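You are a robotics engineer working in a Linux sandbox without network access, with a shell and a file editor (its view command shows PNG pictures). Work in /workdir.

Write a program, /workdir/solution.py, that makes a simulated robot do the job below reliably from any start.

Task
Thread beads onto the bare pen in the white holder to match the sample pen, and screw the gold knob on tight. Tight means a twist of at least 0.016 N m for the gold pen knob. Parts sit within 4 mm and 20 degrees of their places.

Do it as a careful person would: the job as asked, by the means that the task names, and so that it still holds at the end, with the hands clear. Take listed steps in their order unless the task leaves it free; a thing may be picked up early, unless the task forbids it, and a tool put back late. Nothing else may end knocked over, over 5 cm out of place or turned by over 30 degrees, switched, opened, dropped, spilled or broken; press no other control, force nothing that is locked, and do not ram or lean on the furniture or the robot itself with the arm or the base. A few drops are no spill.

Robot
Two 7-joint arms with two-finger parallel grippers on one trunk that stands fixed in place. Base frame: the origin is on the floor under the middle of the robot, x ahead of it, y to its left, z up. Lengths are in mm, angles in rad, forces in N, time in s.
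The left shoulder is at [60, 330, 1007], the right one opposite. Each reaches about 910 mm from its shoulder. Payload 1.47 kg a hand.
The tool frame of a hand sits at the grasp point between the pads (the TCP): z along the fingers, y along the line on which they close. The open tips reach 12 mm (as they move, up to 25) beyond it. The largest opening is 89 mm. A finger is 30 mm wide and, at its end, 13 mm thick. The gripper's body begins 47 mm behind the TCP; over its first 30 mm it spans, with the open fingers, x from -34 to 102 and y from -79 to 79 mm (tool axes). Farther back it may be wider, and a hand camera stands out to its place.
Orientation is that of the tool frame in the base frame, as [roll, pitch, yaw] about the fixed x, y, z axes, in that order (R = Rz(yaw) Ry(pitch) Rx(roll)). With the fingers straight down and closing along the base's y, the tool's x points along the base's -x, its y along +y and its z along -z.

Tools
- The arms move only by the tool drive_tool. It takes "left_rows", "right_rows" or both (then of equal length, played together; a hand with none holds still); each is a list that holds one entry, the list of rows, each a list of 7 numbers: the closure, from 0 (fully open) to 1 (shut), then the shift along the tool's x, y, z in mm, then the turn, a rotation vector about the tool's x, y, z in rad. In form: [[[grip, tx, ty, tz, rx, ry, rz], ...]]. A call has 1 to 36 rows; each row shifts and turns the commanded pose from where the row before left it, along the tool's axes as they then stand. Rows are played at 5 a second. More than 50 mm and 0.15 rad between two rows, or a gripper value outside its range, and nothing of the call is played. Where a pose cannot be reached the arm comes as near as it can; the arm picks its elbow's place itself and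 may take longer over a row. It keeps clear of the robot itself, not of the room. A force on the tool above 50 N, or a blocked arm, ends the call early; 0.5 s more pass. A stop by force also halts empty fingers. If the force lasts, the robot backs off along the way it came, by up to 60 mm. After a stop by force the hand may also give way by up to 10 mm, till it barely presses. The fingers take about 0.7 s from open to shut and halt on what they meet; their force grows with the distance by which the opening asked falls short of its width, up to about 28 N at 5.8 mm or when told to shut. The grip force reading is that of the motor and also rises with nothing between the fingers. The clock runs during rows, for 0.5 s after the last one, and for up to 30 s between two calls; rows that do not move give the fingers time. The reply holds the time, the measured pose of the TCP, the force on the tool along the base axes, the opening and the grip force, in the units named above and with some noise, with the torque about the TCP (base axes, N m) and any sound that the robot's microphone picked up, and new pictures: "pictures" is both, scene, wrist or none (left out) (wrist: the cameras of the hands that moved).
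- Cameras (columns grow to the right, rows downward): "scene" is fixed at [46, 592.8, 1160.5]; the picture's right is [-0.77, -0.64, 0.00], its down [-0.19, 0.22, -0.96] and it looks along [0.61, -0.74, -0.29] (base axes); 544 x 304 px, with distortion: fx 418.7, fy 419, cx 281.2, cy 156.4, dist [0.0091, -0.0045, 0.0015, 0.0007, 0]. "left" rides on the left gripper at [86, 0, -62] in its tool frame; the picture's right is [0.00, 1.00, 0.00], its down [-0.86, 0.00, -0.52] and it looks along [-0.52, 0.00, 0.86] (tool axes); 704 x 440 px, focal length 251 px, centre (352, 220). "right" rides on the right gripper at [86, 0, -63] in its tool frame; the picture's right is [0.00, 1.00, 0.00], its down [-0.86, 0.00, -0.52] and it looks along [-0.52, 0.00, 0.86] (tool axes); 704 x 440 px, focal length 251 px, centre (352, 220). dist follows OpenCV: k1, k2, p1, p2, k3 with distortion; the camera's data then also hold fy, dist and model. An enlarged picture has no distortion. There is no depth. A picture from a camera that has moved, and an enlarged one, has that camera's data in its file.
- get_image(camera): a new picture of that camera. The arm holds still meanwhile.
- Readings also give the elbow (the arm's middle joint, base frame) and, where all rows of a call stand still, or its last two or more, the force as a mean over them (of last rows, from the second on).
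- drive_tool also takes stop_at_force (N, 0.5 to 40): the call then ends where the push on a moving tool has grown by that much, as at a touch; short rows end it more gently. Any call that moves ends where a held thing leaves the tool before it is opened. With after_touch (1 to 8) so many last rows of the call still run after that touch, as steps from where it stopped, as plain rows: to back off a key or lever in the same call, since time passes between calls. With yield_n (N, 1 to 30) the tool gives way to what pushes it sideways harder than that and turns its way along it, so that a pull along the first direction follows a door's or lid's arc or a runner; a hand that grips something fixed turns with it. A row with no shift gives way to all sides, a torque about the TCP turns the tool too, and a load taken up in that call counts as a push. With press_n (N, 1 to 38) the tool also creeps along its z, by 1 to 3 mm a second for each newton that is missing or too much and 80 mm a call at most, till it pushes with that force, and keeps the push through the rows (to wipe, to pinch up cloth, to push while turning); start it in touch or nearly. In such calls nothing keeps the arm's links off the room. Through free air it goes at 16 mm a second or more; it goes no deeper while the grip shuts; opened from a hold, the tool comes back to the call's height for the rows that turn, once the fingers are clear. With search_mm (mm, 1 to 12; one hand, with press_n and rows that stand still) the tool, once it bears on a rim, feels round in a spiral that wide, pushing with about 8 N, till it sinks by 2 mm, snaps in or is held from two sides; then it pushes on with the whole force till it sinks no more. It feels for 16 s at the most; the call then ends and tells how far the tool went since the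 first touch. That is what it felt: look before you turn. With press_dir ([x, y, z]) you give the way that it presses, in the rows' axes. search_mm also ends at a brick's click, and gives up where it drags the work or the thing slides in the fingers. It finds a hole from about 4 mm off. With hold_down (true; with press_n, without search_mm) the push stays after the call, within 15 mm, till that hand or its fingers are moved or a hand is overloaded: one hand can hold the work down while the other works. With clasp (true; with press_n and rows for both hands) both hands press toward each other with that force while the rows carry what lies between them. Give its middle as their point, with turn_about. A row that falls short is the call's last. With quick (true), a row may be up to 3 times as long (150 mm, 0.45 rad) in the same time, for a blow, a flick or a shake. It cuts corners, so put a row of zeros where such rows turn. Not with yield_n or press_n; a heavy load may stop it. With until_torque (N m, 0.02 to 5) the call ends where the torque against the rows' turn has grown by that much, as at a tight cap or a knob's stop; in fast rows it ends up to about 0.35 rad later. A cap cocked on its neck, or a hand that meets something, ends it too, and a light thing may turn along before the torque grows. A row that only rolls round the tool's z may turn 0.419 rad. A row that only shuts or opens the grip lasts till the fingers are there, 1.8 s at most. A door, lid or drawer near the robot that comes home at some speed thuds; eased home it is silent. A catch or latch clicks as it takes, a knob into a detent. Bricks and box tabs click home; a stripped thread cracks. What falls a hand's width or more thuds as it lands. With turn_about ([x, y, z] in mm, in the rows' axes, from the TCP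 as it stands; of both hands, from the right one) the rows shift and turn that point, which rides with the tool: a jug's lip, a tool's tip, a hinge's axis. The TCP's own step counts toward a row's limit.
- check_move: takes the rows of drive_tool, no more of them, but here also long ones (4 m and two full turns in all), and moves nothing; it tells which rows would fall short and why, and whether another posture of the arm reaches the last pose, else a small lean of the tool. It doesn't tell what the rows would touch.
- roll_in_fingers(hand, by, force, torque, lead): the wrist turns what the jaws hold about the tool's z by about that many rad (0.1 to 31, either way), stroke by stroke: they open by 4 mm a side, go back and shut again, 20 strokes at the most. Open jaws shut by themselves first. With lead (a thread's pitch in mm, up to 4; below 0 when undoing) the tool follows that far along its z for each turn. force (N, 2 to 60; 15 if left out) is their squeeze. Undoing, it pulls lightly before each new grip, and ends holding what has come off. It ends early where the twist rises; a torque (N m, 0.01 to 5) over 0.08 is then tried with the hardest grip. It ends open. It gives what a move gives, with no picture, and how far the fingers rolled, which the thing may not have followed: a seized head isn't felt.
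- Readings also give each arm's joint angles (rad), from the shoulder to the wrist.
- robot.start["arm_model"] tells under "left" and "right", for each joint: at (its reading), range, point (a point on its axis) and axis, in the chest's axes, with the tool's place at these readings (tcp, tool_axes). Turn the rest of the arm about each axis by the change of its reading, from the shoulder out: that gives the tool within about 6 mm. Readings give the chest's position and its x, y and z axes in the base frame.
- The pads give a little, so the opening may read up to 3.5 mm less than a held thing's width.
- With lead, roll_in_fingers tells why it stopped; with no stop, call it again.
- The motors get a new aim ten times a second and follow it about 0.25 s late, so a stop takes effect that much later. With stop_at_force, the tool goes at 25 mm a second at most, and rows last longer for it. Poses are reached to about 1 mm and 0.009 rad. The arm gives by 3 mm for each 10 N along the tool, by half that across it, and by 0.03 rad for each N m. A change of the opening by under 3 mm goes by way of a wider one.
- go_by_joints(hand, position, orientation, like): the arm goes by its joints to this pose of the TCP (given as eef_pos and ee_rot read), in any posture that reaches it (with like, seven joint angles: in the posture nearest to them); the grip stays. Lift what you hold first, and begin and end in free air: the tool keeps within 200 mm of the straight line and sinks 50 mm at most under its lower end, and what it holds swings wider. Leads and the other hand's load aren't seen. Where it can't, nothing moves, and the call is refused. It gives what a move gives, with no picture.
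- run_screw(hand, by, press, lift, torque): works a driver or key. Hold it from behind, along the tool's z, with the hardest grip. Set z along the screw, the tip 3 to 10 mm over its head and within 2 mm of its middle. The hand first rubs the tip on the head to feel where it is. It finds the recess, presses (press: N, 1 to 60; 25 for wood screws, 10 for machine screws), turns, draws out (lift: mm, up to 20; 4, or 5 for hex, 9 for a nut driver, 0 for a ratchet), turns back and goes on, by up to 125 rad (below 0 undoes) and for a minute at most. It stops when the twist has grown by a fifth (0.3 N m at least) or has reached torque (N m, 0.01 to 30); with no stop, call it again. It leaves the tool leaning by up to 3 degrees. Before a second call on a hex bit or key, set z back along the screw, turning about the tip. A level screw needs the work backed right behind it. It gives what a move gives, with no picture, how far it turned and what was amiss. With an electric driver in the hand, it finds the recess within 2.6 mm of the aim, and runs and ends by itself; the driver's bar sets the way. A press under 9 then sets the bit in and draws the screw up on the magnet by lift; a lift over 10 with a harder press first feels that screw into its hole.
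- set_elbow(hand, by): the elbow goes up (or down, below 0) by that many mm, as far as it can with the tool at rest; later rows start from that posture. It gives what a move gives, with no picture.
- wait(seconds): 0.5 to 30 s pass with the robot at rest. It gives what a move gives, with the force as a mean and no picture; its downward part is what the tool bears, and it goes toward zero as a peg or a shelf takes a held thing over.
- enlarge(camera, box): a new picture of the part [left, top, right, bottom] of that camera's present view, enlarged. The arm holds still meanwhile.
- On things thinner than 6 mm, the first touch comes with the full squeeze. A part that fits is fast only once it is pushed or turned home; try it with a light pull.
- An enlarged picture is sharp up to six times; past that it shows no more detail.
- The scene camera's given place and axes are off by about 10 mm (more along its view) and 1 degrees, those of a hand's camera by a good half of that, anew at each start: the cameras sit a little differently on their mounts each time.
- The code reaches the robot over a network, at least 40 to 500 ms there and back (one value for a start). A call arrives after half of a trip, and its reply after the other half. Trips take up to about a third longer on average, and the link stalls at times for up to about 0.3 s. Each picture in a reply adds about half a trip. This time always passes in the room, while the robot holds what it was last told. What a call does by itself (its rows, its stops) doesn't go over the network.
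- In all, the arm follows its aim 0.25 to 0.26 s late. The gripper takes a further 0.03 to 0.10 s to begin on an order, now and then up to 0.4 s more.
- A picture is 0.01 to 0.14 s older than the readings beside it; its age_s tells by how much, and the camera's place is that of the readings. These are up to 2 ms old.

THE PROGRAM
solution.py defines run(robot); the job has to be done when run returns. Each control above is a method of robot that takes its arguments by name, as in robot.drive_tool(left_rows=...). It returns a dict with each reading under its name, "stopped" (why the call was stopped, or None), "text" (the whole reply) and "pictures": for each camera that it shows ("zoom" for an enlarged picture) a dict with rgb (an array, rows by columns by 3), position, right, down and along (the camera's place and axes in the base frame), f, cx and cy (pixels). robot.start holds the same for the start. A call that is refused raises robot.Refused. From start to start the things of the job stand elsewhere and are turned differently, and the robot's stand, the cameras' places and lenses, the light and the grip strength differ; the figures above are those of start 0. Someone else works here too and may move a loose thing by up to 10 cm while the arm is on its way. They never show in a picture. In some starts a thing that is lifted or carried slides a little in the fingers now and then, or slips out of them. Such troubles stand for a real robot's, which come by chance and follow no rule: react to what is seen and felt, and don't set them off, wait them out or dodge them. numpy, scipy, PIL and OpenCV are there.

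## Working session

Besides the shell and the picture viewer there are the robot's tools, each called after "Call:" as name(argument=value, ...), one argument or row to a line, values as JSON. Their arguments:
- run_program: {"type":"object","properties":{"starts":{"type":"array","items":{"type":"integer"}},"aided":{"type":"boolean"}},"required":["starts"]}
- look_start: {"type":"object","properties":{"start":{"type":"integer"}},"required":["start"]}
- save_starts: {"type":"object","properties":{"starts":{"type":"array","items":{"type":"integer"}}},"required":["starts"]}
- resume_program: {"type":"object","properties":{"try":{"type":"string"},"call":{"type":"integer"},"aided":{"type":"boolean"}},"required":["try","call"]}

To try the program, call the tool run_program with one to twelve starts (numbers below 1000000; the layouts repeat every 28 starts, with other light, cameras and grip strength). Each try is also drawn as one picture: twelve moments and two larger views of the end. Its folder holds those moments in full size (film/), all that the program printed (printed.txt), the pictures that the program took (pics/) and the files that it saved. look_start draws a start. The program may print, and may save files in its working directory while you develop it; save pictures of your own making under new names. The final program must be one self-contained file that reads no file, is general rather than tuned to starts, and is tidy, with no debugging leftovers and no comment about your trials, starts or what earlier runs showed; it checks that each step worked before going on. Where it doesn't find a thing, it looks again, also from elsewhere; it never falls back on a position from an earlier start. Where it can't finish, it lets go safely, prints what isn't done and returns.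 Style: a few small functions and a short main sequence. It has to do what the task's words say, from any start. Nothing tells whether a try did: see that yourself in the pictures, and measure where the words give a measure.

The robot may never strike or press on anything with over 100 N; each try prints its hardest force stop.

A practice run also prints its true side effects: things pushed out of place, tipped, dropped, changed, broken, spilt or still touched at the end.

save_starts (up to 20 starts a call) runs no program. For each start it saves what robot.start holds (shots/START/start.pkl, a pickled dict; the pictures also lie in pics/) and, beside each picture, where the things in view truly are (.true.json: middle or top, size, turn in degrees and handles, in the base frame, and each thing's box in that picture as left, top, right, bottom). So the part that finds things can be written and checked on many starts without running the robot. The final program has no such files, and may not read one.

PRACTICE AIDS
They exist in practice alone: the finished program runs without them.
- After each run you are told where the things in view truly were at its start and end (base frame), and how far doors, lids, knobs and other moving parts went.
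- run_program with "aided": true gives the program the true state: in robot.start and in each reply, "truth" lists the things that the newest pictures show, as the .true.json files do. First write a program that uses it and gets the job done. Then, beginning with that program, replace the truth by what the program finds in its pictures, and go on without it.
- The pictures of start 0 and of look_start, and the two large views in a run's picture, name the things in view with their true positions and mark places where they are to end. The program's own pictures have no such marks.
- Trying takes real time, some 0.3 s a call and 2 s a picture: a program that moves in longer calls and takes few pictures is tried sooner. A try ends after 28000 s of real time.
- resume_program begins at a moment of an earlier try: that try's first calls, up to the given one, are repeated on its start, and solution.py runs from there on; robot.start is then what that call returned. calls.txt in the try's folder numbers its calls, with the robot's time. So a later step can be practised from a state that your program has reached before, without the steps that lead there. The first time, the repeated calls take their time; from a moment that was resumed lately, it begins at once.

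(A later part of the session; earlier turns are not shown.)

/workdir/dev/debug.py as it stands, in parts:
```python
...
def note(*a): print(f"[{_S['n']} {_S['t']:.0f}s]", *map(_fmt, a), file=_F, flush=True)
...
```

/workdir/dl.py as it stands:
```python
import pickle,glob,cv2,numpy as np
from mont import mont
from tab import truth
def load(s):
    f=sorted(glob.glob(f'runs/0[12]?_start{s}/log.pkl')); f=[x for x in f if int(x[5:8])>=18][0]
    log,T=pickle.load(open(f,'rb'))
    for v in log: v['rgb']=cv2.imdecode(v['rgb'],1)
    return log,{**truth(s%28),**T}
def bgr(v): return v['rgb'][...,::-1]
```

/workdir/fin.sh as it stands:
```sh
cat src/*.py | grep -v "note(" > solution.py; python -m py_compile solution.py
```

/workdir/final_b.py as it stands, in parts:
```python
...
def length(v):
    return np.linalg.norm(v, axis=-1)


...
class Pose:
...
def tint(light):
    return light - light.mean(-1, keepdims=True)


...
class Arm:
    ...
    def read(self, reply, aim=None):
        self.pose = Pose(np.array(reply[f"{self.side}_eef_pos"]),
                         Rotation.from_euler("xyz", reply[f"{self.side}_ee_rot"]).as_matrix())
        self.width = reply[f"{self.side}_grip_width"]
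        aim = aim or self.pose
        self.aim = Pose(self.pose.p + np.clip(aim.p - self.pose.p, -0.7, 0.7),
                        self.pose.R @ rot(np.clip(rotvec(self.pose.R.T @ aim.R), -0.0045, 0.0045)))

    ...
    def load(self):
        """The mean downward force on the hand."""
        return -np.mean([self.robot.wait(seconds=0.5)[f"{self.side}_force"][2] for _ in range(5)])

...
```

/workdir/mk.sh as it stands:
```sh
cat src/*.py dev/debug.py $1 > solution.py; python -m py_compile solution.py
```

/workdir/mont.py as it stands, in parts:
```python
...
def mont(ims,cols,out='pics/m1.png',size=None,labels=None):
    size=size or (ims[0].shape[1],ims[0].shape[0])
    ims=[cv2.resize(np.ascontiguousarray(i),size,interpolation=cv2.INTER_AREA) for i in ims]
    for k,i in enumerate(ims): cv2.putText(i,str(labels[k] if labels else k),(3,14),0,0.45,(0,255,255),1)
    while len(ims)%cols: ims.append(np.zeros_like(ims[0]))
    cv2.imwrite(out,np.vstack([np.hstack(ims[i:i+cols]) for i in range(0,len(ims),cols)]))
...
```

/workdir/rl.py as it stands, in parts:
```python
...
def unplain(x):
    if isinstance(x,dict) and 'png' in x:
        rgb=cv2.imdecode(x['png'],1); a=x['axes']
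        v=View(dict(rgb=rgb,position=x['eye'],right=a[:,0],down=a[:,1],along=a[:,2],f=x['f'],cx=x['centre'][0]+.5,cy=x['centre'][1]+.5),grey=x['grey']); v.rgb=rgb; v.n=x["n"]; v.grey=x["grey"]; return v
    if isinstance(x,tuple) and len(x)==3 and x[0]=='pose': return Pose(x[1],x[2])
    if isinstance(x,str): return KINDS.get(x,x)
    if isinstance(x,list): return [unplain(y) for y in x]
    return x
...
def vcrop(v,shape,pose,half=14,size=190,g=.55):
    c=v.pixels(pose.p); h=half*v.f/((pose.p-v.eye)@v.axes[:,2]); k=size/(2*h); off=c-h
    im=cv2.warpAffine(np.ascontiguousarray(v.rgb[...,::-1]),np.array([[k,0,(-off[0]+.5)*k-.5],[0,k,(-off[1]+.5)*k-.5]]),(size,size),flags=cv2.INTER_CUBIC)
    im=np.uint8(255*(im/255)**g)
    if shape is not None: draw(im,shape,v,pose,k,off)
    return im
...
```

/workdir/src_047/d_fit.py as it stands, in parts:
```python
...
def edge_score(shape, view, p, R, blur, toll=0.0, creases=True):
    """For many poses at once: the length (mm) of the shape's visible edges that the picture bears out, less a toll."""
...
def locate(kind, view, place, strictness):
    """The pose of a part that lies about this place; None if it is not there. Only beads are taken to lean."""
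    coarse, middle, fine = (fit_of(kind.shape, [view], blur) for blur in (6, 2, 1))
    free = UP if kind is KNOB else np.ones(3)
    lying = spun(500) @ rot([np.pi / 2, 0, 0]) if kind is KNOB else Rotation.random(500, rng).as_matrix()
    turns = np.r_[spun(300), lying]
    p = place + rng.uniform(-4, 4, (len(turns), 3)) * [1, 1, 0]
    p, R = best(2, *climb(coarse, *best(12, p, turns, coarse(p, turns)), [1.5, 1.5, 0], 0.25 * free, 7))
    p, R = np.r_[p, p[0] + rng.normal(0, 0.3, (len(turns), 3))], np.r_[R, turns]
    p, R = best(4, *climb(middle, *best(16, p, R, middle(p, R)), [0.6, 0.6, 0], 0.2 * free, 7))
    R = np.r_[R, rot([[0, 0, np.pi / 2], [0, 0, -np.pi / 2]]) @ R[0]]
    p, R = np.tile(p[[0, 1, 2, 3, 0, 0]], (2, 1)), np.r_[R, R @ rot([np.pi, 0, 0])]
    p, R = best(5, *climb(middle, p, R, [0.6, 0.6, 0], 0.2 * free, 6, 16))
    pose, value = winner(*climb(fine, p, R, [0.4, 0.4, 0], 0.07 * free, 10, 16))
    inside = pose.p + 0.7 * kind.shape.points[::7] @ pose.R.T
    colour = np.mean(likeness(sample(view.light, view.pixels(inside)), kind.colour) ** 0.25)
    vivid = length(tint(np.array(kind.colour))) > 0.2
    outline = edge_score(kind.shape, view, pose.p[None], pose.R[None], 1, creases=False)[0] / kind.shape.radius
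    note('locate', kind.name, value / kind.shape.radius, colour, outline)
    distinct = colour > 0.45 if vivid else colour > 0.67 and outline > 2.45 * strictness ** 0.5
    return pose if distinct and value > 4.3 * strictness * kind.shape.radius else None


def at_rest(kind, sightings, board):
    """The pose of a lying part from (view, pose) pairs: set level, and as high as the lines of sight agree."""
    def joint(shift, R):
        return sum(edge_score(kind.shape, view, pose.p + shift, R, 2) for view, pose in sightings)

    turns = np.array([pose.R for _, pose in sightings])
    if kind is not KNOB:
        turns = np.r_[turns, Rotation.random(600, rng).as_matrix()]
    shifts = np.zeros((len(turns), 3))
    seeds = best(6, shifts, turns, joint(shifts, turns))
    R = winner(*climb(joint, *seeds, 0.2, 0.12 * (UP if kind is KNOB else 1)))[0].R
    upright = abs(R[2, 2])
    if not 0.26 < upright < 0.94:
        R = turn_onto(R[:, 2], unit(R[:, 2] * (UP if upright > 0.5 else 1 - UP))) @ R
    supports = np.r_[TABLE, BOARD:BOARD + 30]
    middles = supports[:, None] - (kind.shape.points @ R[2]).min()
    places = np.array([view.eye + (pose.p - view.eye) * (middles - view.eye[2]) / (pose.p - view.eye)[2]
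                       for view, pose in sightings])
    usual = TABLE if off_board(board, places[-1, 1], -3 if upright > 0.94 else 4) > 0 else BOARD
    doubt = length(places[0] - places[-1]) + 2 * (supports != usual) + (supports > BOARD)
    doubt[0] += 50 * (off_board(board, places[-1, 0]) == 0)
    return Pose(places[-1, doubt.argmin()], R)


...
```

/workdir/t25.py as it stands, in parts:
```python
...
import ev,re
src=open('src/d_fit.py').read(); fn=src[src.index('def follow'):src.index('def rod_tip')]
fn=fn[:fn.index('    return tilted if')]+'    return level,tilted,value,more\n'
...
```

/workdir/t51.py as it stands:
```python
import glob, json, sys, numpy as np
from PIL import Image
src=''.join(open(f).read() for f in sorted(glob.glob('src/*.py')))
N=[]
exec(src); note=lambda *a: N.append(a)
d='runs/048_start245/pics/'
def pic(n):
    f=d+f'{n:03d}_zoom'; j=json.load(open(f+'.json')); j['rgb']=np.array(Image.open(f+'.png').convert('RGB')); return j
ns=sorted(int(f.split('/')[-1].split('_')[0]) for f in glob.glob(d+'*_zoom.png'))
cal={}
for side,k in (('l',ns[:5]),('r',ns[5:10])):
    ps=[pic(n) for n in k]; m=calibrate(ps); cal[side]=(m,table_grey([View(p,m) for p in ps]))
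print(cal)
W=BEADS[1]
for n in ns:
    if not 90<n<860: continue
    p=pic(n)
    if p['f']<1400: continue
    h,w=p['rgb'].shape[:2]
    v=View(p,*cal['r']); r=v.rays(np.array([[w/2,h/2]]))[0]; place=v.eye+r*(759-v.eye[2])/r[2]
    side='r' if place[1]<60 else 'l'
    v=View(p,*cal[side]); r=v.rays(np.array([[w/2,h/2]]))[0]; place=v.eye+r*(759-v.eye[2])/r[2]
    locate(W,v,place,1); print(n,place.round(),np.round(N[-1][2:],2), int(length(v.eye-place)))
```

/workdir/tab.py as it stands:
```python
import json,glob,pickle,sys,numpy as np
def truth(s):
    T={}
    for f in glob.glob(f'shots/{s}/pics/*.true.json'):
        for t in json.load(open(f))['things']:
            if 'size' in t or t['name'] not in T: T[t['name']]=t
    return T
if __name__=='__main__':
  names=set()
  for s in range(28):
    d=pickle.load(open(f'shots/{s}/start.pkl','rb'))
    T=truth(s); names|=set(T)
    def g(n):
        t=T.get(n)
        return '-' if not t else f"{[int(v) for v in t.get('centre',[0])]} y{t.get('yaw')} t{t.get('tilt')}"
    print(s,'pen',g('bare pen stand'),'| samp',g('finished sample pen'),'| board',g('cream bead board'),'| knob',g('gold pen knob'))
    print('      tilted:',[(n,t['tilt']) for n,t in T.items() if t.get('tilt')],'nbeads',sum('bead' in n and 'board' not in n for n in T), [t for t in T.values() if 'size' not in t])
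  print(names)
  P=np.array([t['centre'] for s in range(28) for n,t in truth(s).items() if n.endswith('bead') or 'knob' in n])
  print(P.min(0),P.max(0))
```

```bash
cd /workdir && head -20 ev.py; cat > t52.py <<'EOF'
import glob, pickle, sys, numpy as np
from rl import *
import ev
rows=[]
for run in sorted(glob.glob('runs/0[234]*')):
    try: L=pickle.load(open(run+'/log.pkl','rb'))
    except Exception: continue
    if int(run[5:8])<39: continue
    for n,a,r,t in L:
        if n=='locate' and a[0]=='white round bead': rows.append((run[5:],a,r is not None))
print(len(rows)); pickle.dump(rows,open('cache/white.pkl','wb'))
EOF
python3 t52.py; grep -h "locate white" runs/0{31,32,34,39,41,42,46,47}_*/debug.txt | awk '{print $(NF-2),$(NF-1),$NF}' | sort -k3 -n | awk '$3>1.4 && $2>0.6 {printf "%s/%s/%s  ", $1,$2,$3; if(++n%8==0) print ""}' | head -24
```

```text
import os; os.environ['OMP_NUM_THREADS']='1'; os.environ['OPENBLAS_NUM_THREADS']='1'
import glob,time,sys
from dl import *
NOTES=[]
def note(*a): NOTES.append(a)
for f in sorted(glob.glob('src/*.py')): exec(compile(open(f).read(),f,'exec'))
np.set_printoptions(precision=2,suppress=True,linewidth=170); cv2.setNumThreads(1)
def cal(s,log,fresh=False):
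    f=f'cache/cal6_{s}.pkl'; os.makedirs('cache',exist_ok=True)
    if fresh or not os.path.exists(f):
        pickle.dump({side:calibrate([v for v in log if v['tag']=='survey' and v['side']==side]) for side in('left','right')},open(f,'wb'))
    return pickle.load(open(f,'rb'))
def draw(im,shape,view,pose,k=1,off=(0,0),col=(0,255,0)):
    sight=pose.R.T@(view.eye-pose.p)
    front,back=(sight@side.T>(side*shape.ends[:,0]).sum(1) for side in shape.sides)
    px=view.pixels(pose.p+shape.ends[(front!=back)|(front&shape.crease)]@pose.R.T)
    for q in ((px.mean(1)-off+.5)*k-.5): cv2.circle(im,tuple(np.int32(q*16).tolist()),10,col,-1,cv2.LINE_AA,4)
def crop(v,view,shape,pose,half=14,size=190):
    c=view.pixels(pose.p); h=half*view.f/((pose.p-view.eye)@view.axes[:,2]); k=size/(2*h); off=c-h
    im=cv2.warpAffine(np.ascontiguousarray(bgr(v)),np.array([[k,0,(-off[0]+.5)*k-.5],[0,k,(-off[1]+.5)*k-.5]]),(size,size),flags=cv2.INTER_CUBIC)
216
3.28/0.636087/1.42  4.24/0.82134557/1.44  5.39/0.81292605/1.48  5.41/0.82121694/1.50  5.44/0.80170923/1.51  3.88/0.81181234/1.55  4.28/0.82653964/1.55  2.66/0.88559324/1.65  
5.42/0.9239306/2.06  7.01/0.9405048/2.95  7.30/0.9084783/2.96  6.69/0.79500824/3.00  7.16/0.93660545/3.03  6.69/0.9173108/3.04  7.73/0.85411257/3.04  6.93/0.8032601/3.07  
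7.38/0.9007235/3.11  7.68/0.9221561/3.12  7.08/0.93222505/3.13  6.84/0.910301/3.15  7.44/0.9408594/3.15  7.73/0.9127915/3.15  7.97/0.8391206/3.18  7.09/0.95259005/3.20  
7.25/0.8347409/3.20  6.90/0.90579474/3.22  7.42/0.93775195/3.22  7.09/0.9443498/3.24  7.48/0.89410055/3.24  6.91/0.86712265/3.25  6.98/0.9231659/3.25  7.40/0.94282055/3.25  
7.11/0.9114464/3.28  7.22/0.90115285/3.30  7.33/0.94271183/3.30  7.57/0.7805933/3.30  7.18/0.938578/3.31  7.06/0.8753002/3.33  7.51/0.8928999/3.34  7.00/0.9423334/3.35  
7.50/0.92877257/3.35  7.73/0.9021441/3.35  7.12/0.956921/3.38  7.72/0.9125141/3.39  7.06/0.90275174/3.40  7.50/0.9601276/3.40  7.69/0.9269438/3.40  7.83/0.87490535/3.40  
7.30/0.8994463/3.41  8.08/0.8684817/3.41  8.09/0.86141896/3.42  7.67/0.8543024/3.43  7.73/0.82202154/3.43  7.79/0.8319681/3.44  8.14/0.75853/3.44  7.06/0.92930514/3.46  
7.63/0.8335033/3.47  7.98/0.8775494/3.47  7.05/0.90504926/3.48  7.34/0.91649336/3.48  7.73/0.94676423/3.49  7.72/0.9342986/3.50  7.38/0.94271815/3.51  7.43/0.9353227/3.51  
7.46/0.9155405/3.51  7.73/0.9168604/3.51  6.97/0.90493566/3.52  7.31/0.92922074/3.52  6.93/0.87328076/3.53  7.43/0.95359445/3.53  7.78/0.8574471/3.54  8.20/0.80698967/3.54  
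7.48/0.9337817/3.56  7.85/0.7433998/3.56  7.55/0.93583167/3.57  8.09/0.79298824/3.57  7.19/0.91697085/3.58  7.39/0.9685199/3.58  8.07/0.8908154/3.58  8.21/0.82747215/3.58  
7.77/0.91053355/3.59  7.79/0.8954491/3.59  7.94/0.90681463/3.59  7.63/0.89912885/3.60  7.82/0.9223095/3.60  7.28/0.88423026/3.61  7.70/0.92862695/3.61  8.15/0.8323298/3.61  
7.48/0.9313821/3.62  8.10/0.83378595/3.62  7.50/0.93860954/3.63  7.71/0.9426647/3.63  8.18/0.7431951/3.63  7.68/0.9137525/3.64  7.78/0.90820146/3.64  7.98/0.87780666/3.64  
8.06/0.7964283/3.64  8.30/0.747878/3.64  7.68/0.89085025/3.65  7.31/0.8574299/3.66  7.76/0.93090403/3.66  8.26/0.78204346/3.66  7.69/0.90221906/3.67  7.89/0.91049266/3.67  
8.07/0.88747674/3.67  8.07/0.88467467/3.68  7.50/0.93980086/3.69  8.28/0.83417356/3.69  7.42/0.94207036/3.70  7.53/0.9434197/3.70  8.19/0.77573603/3.70  7.85/0.9346693/3.71  
7.85/0.92966783/3.72  8.21/0.89584696/3.72  7.31/0.9056639/3.73  7.50/0.95130867/3.73  7.55/0.93909645/3.73  7.73/0.9336677/3.73  8.00/0.91731894/3.73  7.56/0.94028926/3.74  
8.18/0.8805677/3.74  7.61/0.93937683/3.75  7.73/0.90888125/3.75  8.42/0.83542824/3.75  8.58/0.7580246/3.76  7.47/0.9399552/3.77  7.60/0.9407907/3.77  8.14/0.9321713/3.77  
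8.17/0.9102858/3.77  7.64/0.940704/3.79  7.83/0.91612756/3.79  7.66/0.95077956/3.80  7.89/0.8571668/3.80  7.90/0.94696635/3.80  8.39/0.78798205/3.80  8.41/0.8272362/3.80  
7.81/0.8477888/3.81  8.37/0.91511863/3.82  7.89/0.9311052/3.83  7.72/0.89808744/3.85  8.08/0.91827863/3.86  8.23/0.8761282/3.86  8.25/0.8536682/3.86  7.65/0.88889575/3.87  
7.89/0.9421625/3.87  8.04/0.82854176/3.88  8.45/0.7955466/3.88  8.37/0.91386694/3.89  7.67/0.8298387/3.92  8.34/0.83580345/3.92  8.35/0.9067209/3.92  7.93/0.9378844/3.93  
8.15/0.9371492/3.94  8.25/0.9537638/3.94  8.29/0.8830036/3.94  7.58/0.8661609/3.95  7.60/0.8570704/3.95  7.67/0.87549424/3.95  7.86/0.93722916/3.95  8.03/0.9084476/3.95  
7.35/0.94488424/3.97  7.77/0.81959254/3.97  7.96/0.94504255/3.97  8.10/0.83095473/3.97  8.03/0.92569596/3.98  8.24/0.8586374/3.99  7.87/0.6544953/4.00  8.18/0.90146726/4.01  
8.39/0.9041512/4.02  8.74/0.8892147/4.02  8.04/0.92531455/4.03  7.98/0.8930246/4.04  8.17/0.9545914/4.04  8.27/0.8986585/4.04  8.03/0.9228821/4.05  8.36/0.6968574/4.05  
7.42/0.8769287/4.07  6.68/0.97419685/4.08  8.42/0.8925726/4.08  8.42/0.9204816/4.08  8.14/0.9362533/4.09  8.07/0.9283621/4.10  8.17/0.9179008/4.10  8.20/0.9544954/4.11  
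8.22/0.95474553/4.11  8.44/0.91233754/4.11  7.78/0.8801617/4.13  7.99/0.8195843/4.13  8.11/0.9455634/4.14  7.30/0.92680395/4.15  8.02/0.9417005/4.15  7.74/0.94218963/4.16  
```

```bash
cd /workdir && grep -E "locate white round bead (5.42 0.92|2.66 0.88)" -A2 runs/0*/debug.txt | cut -c1-200; cat > t53.py <<'EOF'
from rl import *
import pickle, json
from PIL import Image
rows=[]
for run in sorted(glob.glob('runs/0*')):
    if int(run[5:8])<31 or not os.path.exists(run+'/log.pkl'): continue
    T=[l.split() for l in open(run+'/debug.txt') if 'locate white' in l]
    L=[(a,r) for n,a,r,t in pickle.load(open(run+'/log.pkl','rb')) if n=='locate' and a[0]=='white round bead']
    if len(T)!=len(L): continue
    for t,(a,r) in zip(T,L):
        try: v,c,o=map(float,t[-3:])
        except ValueError: continue
        rows.append((o*c**1.5,v,c,o,run[5:],a,r))
rows.sort(key=lambda x:x[0]); print(len(rows))
sel=[x for x in rows if 1.2<x[0]<2.3]
ims=[];lab=[]
for s,v,c,o,run,a,r in sel:
    k,view,p,*_=unplain(a); ims.append(vcrop(view,None,Pose(p),18,150)); lab.append(f'{s:.2f} c{c:.2f}')
    print(run,round(s,2),v,round(c,2),o,r is not None,a[3] if len(a)>3 else '')
mont(ims,8,labels=lab)
EOF
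python3 t53.py; cat mont.py | head -20; grep -n "def mont" -A8 ev.py dl.py
```

```text
runs/039_start149/debug.txt:[249 422s] locate white round bead 5.42 0.9239306 2.06
runs/039_start149/debug.txt-[249 422s]   locate -> None 
runs/039_start149/debug.txt-[254 430s] locate white round bead 4.24 0.82134557 1.44
--
runs/046_start219/debug.txt:[89 144s] locate white round bead 2.66 0.88559324 1.65
runs/046_start219/debug.txt-[89 144s]   locate -> None 
runs/046_start219/debug.txt-[94 151s] locate white round bead 0.10 0.8630154 0.04
334
034_start116 1.21 2.72 0.99 1.23 False 1
046_start219 1.38 2.66 0.89 1.65 False 0.7
038_start1 1.42 3.79 0.95 1.54 False 1
038_start1 1.53 4.78 0.88 1.86 False 1
038_start1 1.62 2.85 0.98 1.66 False 1
039_start149 1.83 5.42 0.92 2.06 False 1
034_start121 2.12 7.87 0.65 4.0 True 1
041_start160 2.13 6.69 0.8 3.0 True 0.7
047_start234 2.21 6.93 0.8 3.07 True 0.7
034_start122 2.27 8.14 0.76 3.44 True 0.7
047_start231 2.28 7.57 0.78 3.3 True 0.7
041_start152 2.28 7.85 0.74 3.56 True 0.7
import sys,glob,cv2,numpy as np
def mont(ims,cols,out='pics/m1.png',size=None,labels=None):
    size=size or (ims[0].shape[1],ims[0].shape[0])
    ims=[cv2.resize(np.ascontiguousarray(i),size,interpolation=cv2.INTER_AREA) for i in ims]
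    for k,i in enumerate(ims): cv2.putText(i,str(labels[k] if labels else k),(3,14),0,0.45,(0,255,255),1)
    while len(ims)%cols: ims.append(np.zeros_like(ims[0]))
    cv2.imwrite(out,np.vstack([np.hstack(ims[i:i+cols]) for i in range(0,len(ims),cols)]))
if __name__=='__main__':
    cols=int(sys.argv[1]); w=int(sys.argv[2]); fs=sys.argv[3:]
    mont([cv2.imread(f) for f in fs],cols,size=(w,w*440//704),labels=[f.split('/')[-1][:-4] for f in fs])
```

View /workdir/pics/m1.png

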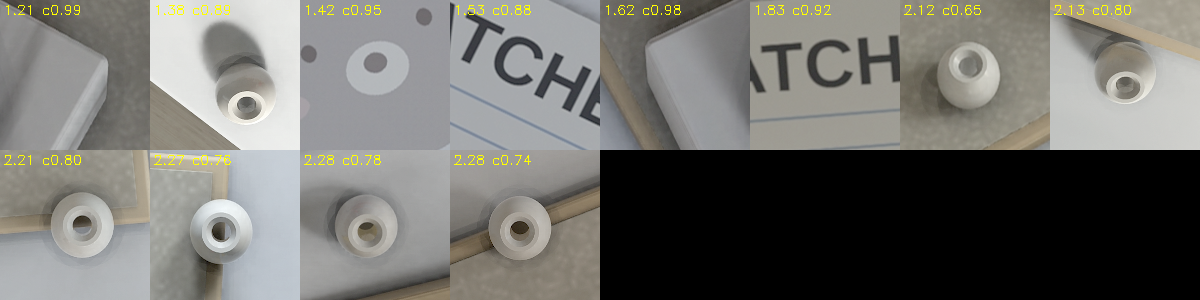

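```bash
cd /workdir && sed -n '/^\[8[0-9] 1[0-9][0-9]s\]/,/^\[14[0-9] /p' runs/046_start219/debug.txt | cut -c1-190 | head -30
```

```text
[82 130s] locate white round bead 7.11 0.9114464 3.28
[82 130s]   locate -> [437.42  -6.44 755.16] ax[ 0.01 -0.01 -1.  ] 
[82 130s]   at_rest -> [437.02  -6.44 756.  ] ax[-0. -0. -1.] 
[82 130s] plan white round bead 1 cost 5.51 tilt 5.00 hold 4.51 held [-8.    0.   20.49] roll 0.03
[82 130s]    cheapest 5.51 1
[89 144s] locate white round bead 2.66 0.88559324 1.65
[89 144s]   locate -> None 
[94 151s] locate white round bead 0.10 0.8630154 0.04
[94 151s]   locate -> None 
[94 151s] SURVEY {'wider': 0}
[129 203s]   spots {'whi': [444.0, -78.0, 756.0], 'pur': [517.0, 206.0, 761.0], 'gre': [458.0, 250.0, 756.0], 'red': [490.0, -16.0, 763.0], 'yel': [501.0, -171.0, 755.0], 'pin': [582.0, 277.
[133 211s] locate white round bead 7.09 0.95259005 3.20
[133 211s]   locate -> [444.24 -78.24 755.65] ax[-0.01 -0.01 -1.  ] 
[133 211s]   at_rest -> [444.07 -78.24 756.  ] ax[-0. -0. -1.] 
[133 211s] plan white round bead 0 cost 5.89 tilt 0.00 hold 5.10 held [ 0.  -0.  19.9] roll 0.51
[133 211s]    cheapest 5.89 0
[140 225s] locate white round bead 6.84 0.910301 3.15
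```

```bash
cd /workdir && python3 - <<'EOF'
p='src/d_fit.py'; s=open(p).read()
old=s[s.index("    vivid = length(tint("):s.index("def at_rest")]
new='''    outline = edge_score(kind.shape, view, pose.p[None], pose.R[None], 1, creases=False)[0] / kind.shape.radius
    note('locate', kind.name, value / kind.shape.radius, colour, outline)
    if length(tint(np.array(kind.colour))) < 0.2:   # white and black are told from print by a plain, round outline
        return pose if outline * colour ** 1.5 > 2 * strictness ** 0.5 else None
    return pose if colour > 0.45 and value > 4.3 * strictness * kind.shape.radius else None


'''
open(p,'w').write(s.replace(old,new))
EOF
diff src/d_fit.py src_047/d_fit.py
sed -i 's/^    locate(W,v,place,1); print.*/    r=[locate(W,v,place,s) is not None for s in (1,)]; _,_,val,c,o=N[-1]; b=locate(BEADS[7],v,place,1) is not None; _,_,vb,cb,ob=N[-1]\n    if o*c**1.5>1.55 or ob*cb**1.5>1.2: print(n,place.round(),"white",r,round(o*c**1.5,2),"black",b,round(vb,2),round(ob*cb**1.5,2))/' t51.py; python3 t51.py
echo; grep -H -E "\] locate (blue|purple|green|red|yellow|pink|gold)" runs/0{31,32,34,39,41,42,46,47}_*/debug.txt | awk '$(NF-1)>0.4 && $(NF-2)<5.2 && $(NF-2)>2.6 {sub("runs/","",$1); sub("/debug.txt:","",$1); print $1,$4,$(NF-2),$(NF-1),$NF}' | column -c 200 | head -40
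```

```text
62a63
>     vivid = length(tint(np.array(kind.colour))) > 0.2
65,67c66,67
<     if length(tint(np.array(kind.colour))) < 0.2:   # white and black are told from print by a plain, round outline
<         return pose if outline * colour ** 1.5 > 2 * strictness ** 0.5 else None
<     return pose if colour > 0.45 and value > 4.3 * strictness * kind.shape.radius else None
---
>     distinct = colour > 0.45 if vivid else colour > 0.67 and outline > 2.45 * strictness ** 0.5
>     return pose if distinct and value > 4.3 * strictness * kind.shape.radius else None
{'l': (array([-3.14984421, -1.17838659,  4.95767006, -0.1290588 , -2.87481195,
        2.03775021]), array([4.91337  , 4.91488  , 4.8931885], dtype=float32)), 'r': (array([-0.31391999, -1.22512284,  5.23255694, -0.3593445 ,  0.10881059,
       -0.32850458]), array([5.0036383, 5.003509 , 4.979456 ], dtype=float32))}
93 [ 661. -164.  759.] white [True] 3.06 black False 4.77 0.61
99 [ 663. -165.  759.] white [True] 3.19 black False 3.56 0.79
107 [ 661. -165.  759.] white [True] 2.96 black False 4.7 0.64
113 [ 660. -163.  759.] white [True] 3.23 black False 3.3 0.74
179 [653. 147. 759.] white [False] 1.11 black True 7.45 2.46
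201 [ 691. -284.  759.] white [True] 2.06 black False 2.92 0.66
248 [ 693. -294.  759.] white [False] 1.99 black False 2.52 0.55
276 [919. 276. 759.] white [False] 1.69 black False 5.66 1.11
332 [653. 147. 759.] white [False] 1.14 black True 7.47 2.42
424 [ 693. -295.  759.] white [True] 2.08 black False 2.84 0.63
527 [655. 147. 759.] white [False] 0.98 black True 7.47 2.46
574 [ 690. -295.  759.] white [True] 2.77 black False 2.48 0.4
605 [ 694. -292.  759.] white [True] 2.79 black False 3.06 0.5
661 [654. 146. 759.] white [False] 1.03 black True 7.48 2.33
720 [ 691. -294.  759.] white [True] 2.58 black False 3.1 0.57
748 [920. 275. 759.] white [False] 1.56 black False 5.67 1.04
811 [652. 145. 759.] white [False] 0.99 black True 7.3 2.45
842 [ 695. -286.  759.] white [True] 2.85 black False 3.0 0.54
847 [ 692. -293.  759.] white [True] 2.05 black False 2.63 0.4
852 [ 693. -290.  759.] white [True] 2.45 black False 2.8 0.57
858 [ 689. -287.  759.] white [False] 1.56 black False 2.46 0.52
bash: column: command not found
```

```bash
cd /workdir && grep -H -E "\] locate (blue|purple|green|red|yellow|pink|gold)" runs/0{31,32,34,39,41,42,46,47}_*/debug.txt | awk '$(NF-1)>0.4 && $(NF-2)<5.2 && $(NF-2)>2.6 {sub("runs/","",$1); sub("/debug.txt:","",$1); printf "%s %s %s %.2f %s | ", $1,$4,$(NF-2),$(NF-1),$NF; if(++n%4==0) print ""}' | head -30; echo; cat dev/bead.py; sed -n 120,135p runs/048_start245/calls.txt | tr '\n' ';'
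```

```text
032_start71[382 red 4.18 0.97 2.32 | 032_start81[117 purple 4.84 0.95 2.68 | 034_start112[320 gold 5.16 0.96 2.70 | 046_start220[319 gold 5.03 0.99 5.13 | 


def _run(robot):
    a = robot.get_image(camera='left'); b = robot.get_image(camera='right')
    robot.start = {**robot.wait(seconds=0.5), 'pictures': {**a['pictures'], **b['pictures']}}
    desk = Desk(robot); desk.threaded = BEADS[:_DONE]
    for arm in desk.arms:
        if arm.width < 80: arm.set_width(WIDE); arm.move(arm.aim.shifted(50 * UP))
    desk.survey(BEADS[_DONE:] + [KNOB], pens=True)
    try: thread_bead(desk, BEADS[_DONE])
    except GiveUp as e: print(e)
    for arm in desk.arms: arm.park()
120 196.9 s wait;121 197.1 s enlarge;122 200.6 s go_by_joints;123 201.8 s wait;124 205.7 s go_by_joints;125 206.9 s wait;126 207.1 s enlarge;127 210.7 s go_by_joints;128 211.8 s wait;129 212.0 s enlarge;130 213.9 s go_by_joints;131 215.1 s wait;132 215.3 s enlarge;133 218.4 s go_by_joints;134 219.6 s wait;135 219.8 s enlarge;
```

```bash
cd /workdir && (echo; echo "_DONE = 1"; cat dev/bead.py) > dev/b1.py && sh mk.sh dev/b1.py && sed -n 103,113p runs/048_start245/calls.txt | tr '\n' ';'
```

```text
103 173.6 s wait;104 174.4 s drive_tool;105 174.6 s enlarge;106 176.1 s drive_tool;107 178.4 s go_by_joints;108 179.6 s wait;109 179.7 s enlarge;110 183.4 s go_by_joints;111 184.6 s wait;112 184.8 s enlarge;113 187.4 s go_by_joints;
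```

Call:
resume_program(
  try="048_start245",
  call=112,
)

```text
start 245: the program ran to its end; ended at 444 s after 165 calls; force stops 0; side effects: none; picture: runs/049_start245/film.png
truly, at the start (base frame, mm): bare pen stand middle [813.0, 21.0, 844.0], turned 158.0 degrees; blue hexagon bead middle [637.0, -31.0, 763.0], turned 85.0 degrees; white round bead middle [661.0, -163.0, 756.0], turned -173.0 degrees; purple flower bead middle [603.0, 238.0, 754.0], turned 153.0 degrees; green cube bead middle [715.0, 267.0, 756.0], turned 92.0 degrees; red barrel bead middle [698.0, 15.0, 764.0], turned -105.0 degrees; yellow star bead middle [600.0, 20.0, 754.0], turned 49.0 degrees; pink round bead middle [763.0, 184.0, 765.0], turned -152.0 degrees; gold pen knob middle [638.0, 15.0, 766.0], turned -106.0 degrees; black round bead middle [651.0, 138.0, 765.0], turned -67.0 degrees; orange cube bead middle [712.0, 88.0, 764.0], turned 25.0 degrees; cream bead board middle [710.0, 35.0, 754.0], turned -90.0 degrees
truly, at the end (base frame, mm): bare pen stand middle [813.0, 21.0, 844.0], turned 158.0 degrees; blue hexagon bead middle [813.0, 21.0, 847.0], turned 129.0 degrees; white round bead middle [814.0, 21.0, 859.0], turned 18.0 degrees; purple flower bead middle [603.0, 238.0, 754.0], turned 153.0 degrees; green cube bead middle [715.0, 267.0, 756.0], turned 92.0 degrees; red barrel bead middle [698.0, 15.0, 764.0], turned -105.0 degrees; yellow star bead middle [600.0, 20.0, 754.0], turned 49.0 degrees; pink round bead middle [763.0, 184.0, 765.0], turned -152.0 degrees; gold pen knob middle [638.0, 15.0, 766.0], turned -106.0 degrees
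```

```bash
cd /workdir && grep -v "cheapest\|posture\|find_board" runs/049_*/debug.txt | cut -c1-170 | head -70
```

```text
[5 191s] SURVEY {'pens': True}
[37 240s]   find_pens -> [812.26  21.56 757.34] ax[0.03 0.   1.  ] [762.96 -93.87 757.19] ax[-0.   -0.01  1.  ] 
[37 240s]   spots {'whi': [705.0, -66.0, 755.0], 'pur': [604.0, 238.0, 755.0], 'gre': [716.0, 268.0, 756.0], 'red': [699.0, 15.0, 763.0], 'yel': [600.0, 22.0, 754.0], 'pi
[41 258s] locate white round bead 3.84 0.8385809 1.28
[41 258s]   locate -> None 
[46 263s] locate white round bead 3.37 0.86076444 1.27
[46 263s]   locate -> None 
[51 267s] locate white round bead 3.80 0.87568855 1.27
[51 267s]   locate -> None 
[51 267s] SURVEY {'wider': 0}
[86 318s]   spots {'whi': [705.0, -66.0, 754.0], 'pur': [604.0, 238.0, 755.0], 'gre': [716.0, 268.0, 756.0], 'red': [699.0, 15.0, 763.0], 'yel': [600.0, 22.0, 754.0], 'pi
[90 326s] locate white round bead 3.84 0.81680685 1.27
[90 326s]   locate -> None 
[95 331s] locate white round bead 3.75 0.8632079 1.22
[95 331s]   locate -> None 
[100 338s] locate white round bead 3.96 0.9658028 2.45
[100 338s]   locate -> [ 674.25 -194.57  756.52] ax[ 0.56  0.44 -0.7 ] 
[100 338s]   at_rest -> [ 673.83 -194.55  757.43] ax[-0.54 -0.45  0.72] 
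[100 338s] plan white round bead 1 cost 13.93 tilt 45.00 hold 4.93 held [ 0.    0.   20.07] roll -2.62
[105 346s] locate white round bead 4.16 0.95656985 3.18
[105 346s]   locate -> [ 673.87 -194.73  757.12] ax[ 0.25 -0.97  0.05] 
[105 346s]   at_rest -> [ 673.73 -194.86  757.42] ax[ 0.54  0.45 -0.71] 
[105 346s] plan white round bead 1 cost 13.30 tilt 45.00 hold 5.23 held [-0.   -0.   19.77] roll -2.63
[108 353s]    width right 9 -> 14.70 16.20 [-0.1  0.9 -0.5] at [ 674.  -193.2  777. ]
[109 356s] REFUSED go_by_joints it found no way there; nothing moved {'hand': 'right', 'position': [751.1163431938058, 42.98883531489198, 1025.536227272853], 'orientation
[118 369s] rod_tip 5.14
[118 369s]   rod_tip -> [814.8   21.37 931.16] 
[120 372s] follow white round bead -9.80 9.48 47.37
[120 372s]   follow -> [816.12  22.65 947.11] ax[0.68 0.36 0.64] 
[120 372s] held [ 1.2   0.   19.61] [ 0.7  -0.   -0.71] seen [-0.5   0.68 17.89] [ 1.   -0.    0.06]
[121 374s] REFUSED go_by_joints it found no way there; nothing moved {'hand': 'right', 'position': [673.3, -193.84935584547364, 1023.1019230379106], 'orientation': [-3.08
[134 399s] locate white round bead 4.91 0.95757556 3.22
[134 399s]   locate -> [ 676.36 -192.85  756.35] ax[-0.67  0.74 -0.02] 
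[134 399s]   at_rest -> [ 675.86 -192.86  757.39] ax[-0.69  0.72 -0.  ] 
[134 399s] plan white round bead 1 cost 12.80 tilt 55.00 hold 4.00 held [11.   -0.   20.84] roll 1.90
[139 408s] locate white round bead 5.30 0.88565165 3.02
[139 408s]   locate -> [ 673.94 -192.01  757.39] ax[ 0.68 -0.74 -0.  ] 
[139 408s]   at_rest -> [ 673.95 -192.02  757.38] ax[-0.67  0.74  0.  ] 
[139 408s] plan white round bead 1 cost 14.27 tilt 55.00 hold 3.60 held [11.   0.  21.4] roll 1.86
[142 415s]    width right 9 -> 13.80 16.30 [ 0.7 -0.3  0.5] at [ 674.2 -188.8  781.3]
[143 417s] REFUSED go_by_joints it found no way there; nothing moved {'hand': 'right', 'position': [740.0441998247006, 37.95553969236992, 1024.0304955995252], 'orientatio
[148 424s] rod_tip 6.12
[148 424s]   rod_tip -> [813.8   21.37 932.31] 
[150 427s] follow white round bead 22.53 0.57 1.00
[150 427s]   follow -> [816.1   22.68 945.55] ax[0.02 0.02 1.  ] 
[150 427s] held [12.03 -0.   20.9 ] [ 0.82  0.   -0.58] seen [11.93 -0.22 21.3 ] [ 0.82 -0.02 -0.58]
[152 432s] depth 25.36 27.00
[159 439s]   beads_on -> blu whi 
[162 444s] END
```

```bash
cd /workdir && sh fin.sh && cp solution.py final_c.py && cp -r src src_049 && md5sum solution.py && diff final_b.py final_c.py; grep -n -i -E "note\(|truth|open\(|pickle|debug" solution.py; awk 'length>120' solution.py | wc -l
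```

```text
734151251c74677df48875db3247d7c1  solution.py
365d364
<     vivid = length(tint(np.array(kind.colour))) > 0.2
367,368c366,368
<     distinct = colour > 0.45 if vivid else colour > 0.67 and outline > 2.45 * strictness ** 0.5
<     return pose if distinct and value > 4.3 * strictness * kind.shape.radius else None
---
>     if length(tint(np.array(kind.colour))) < 0.2:   # white and black are told from print by a plain, round outline
>         return pose if outline * colour ** 1.5 > 2 * strictness ** 0.5 else None
>     return pose if colour > 0.45 and value > 4.3 * strictness * kind.shape.radius else None
0
```

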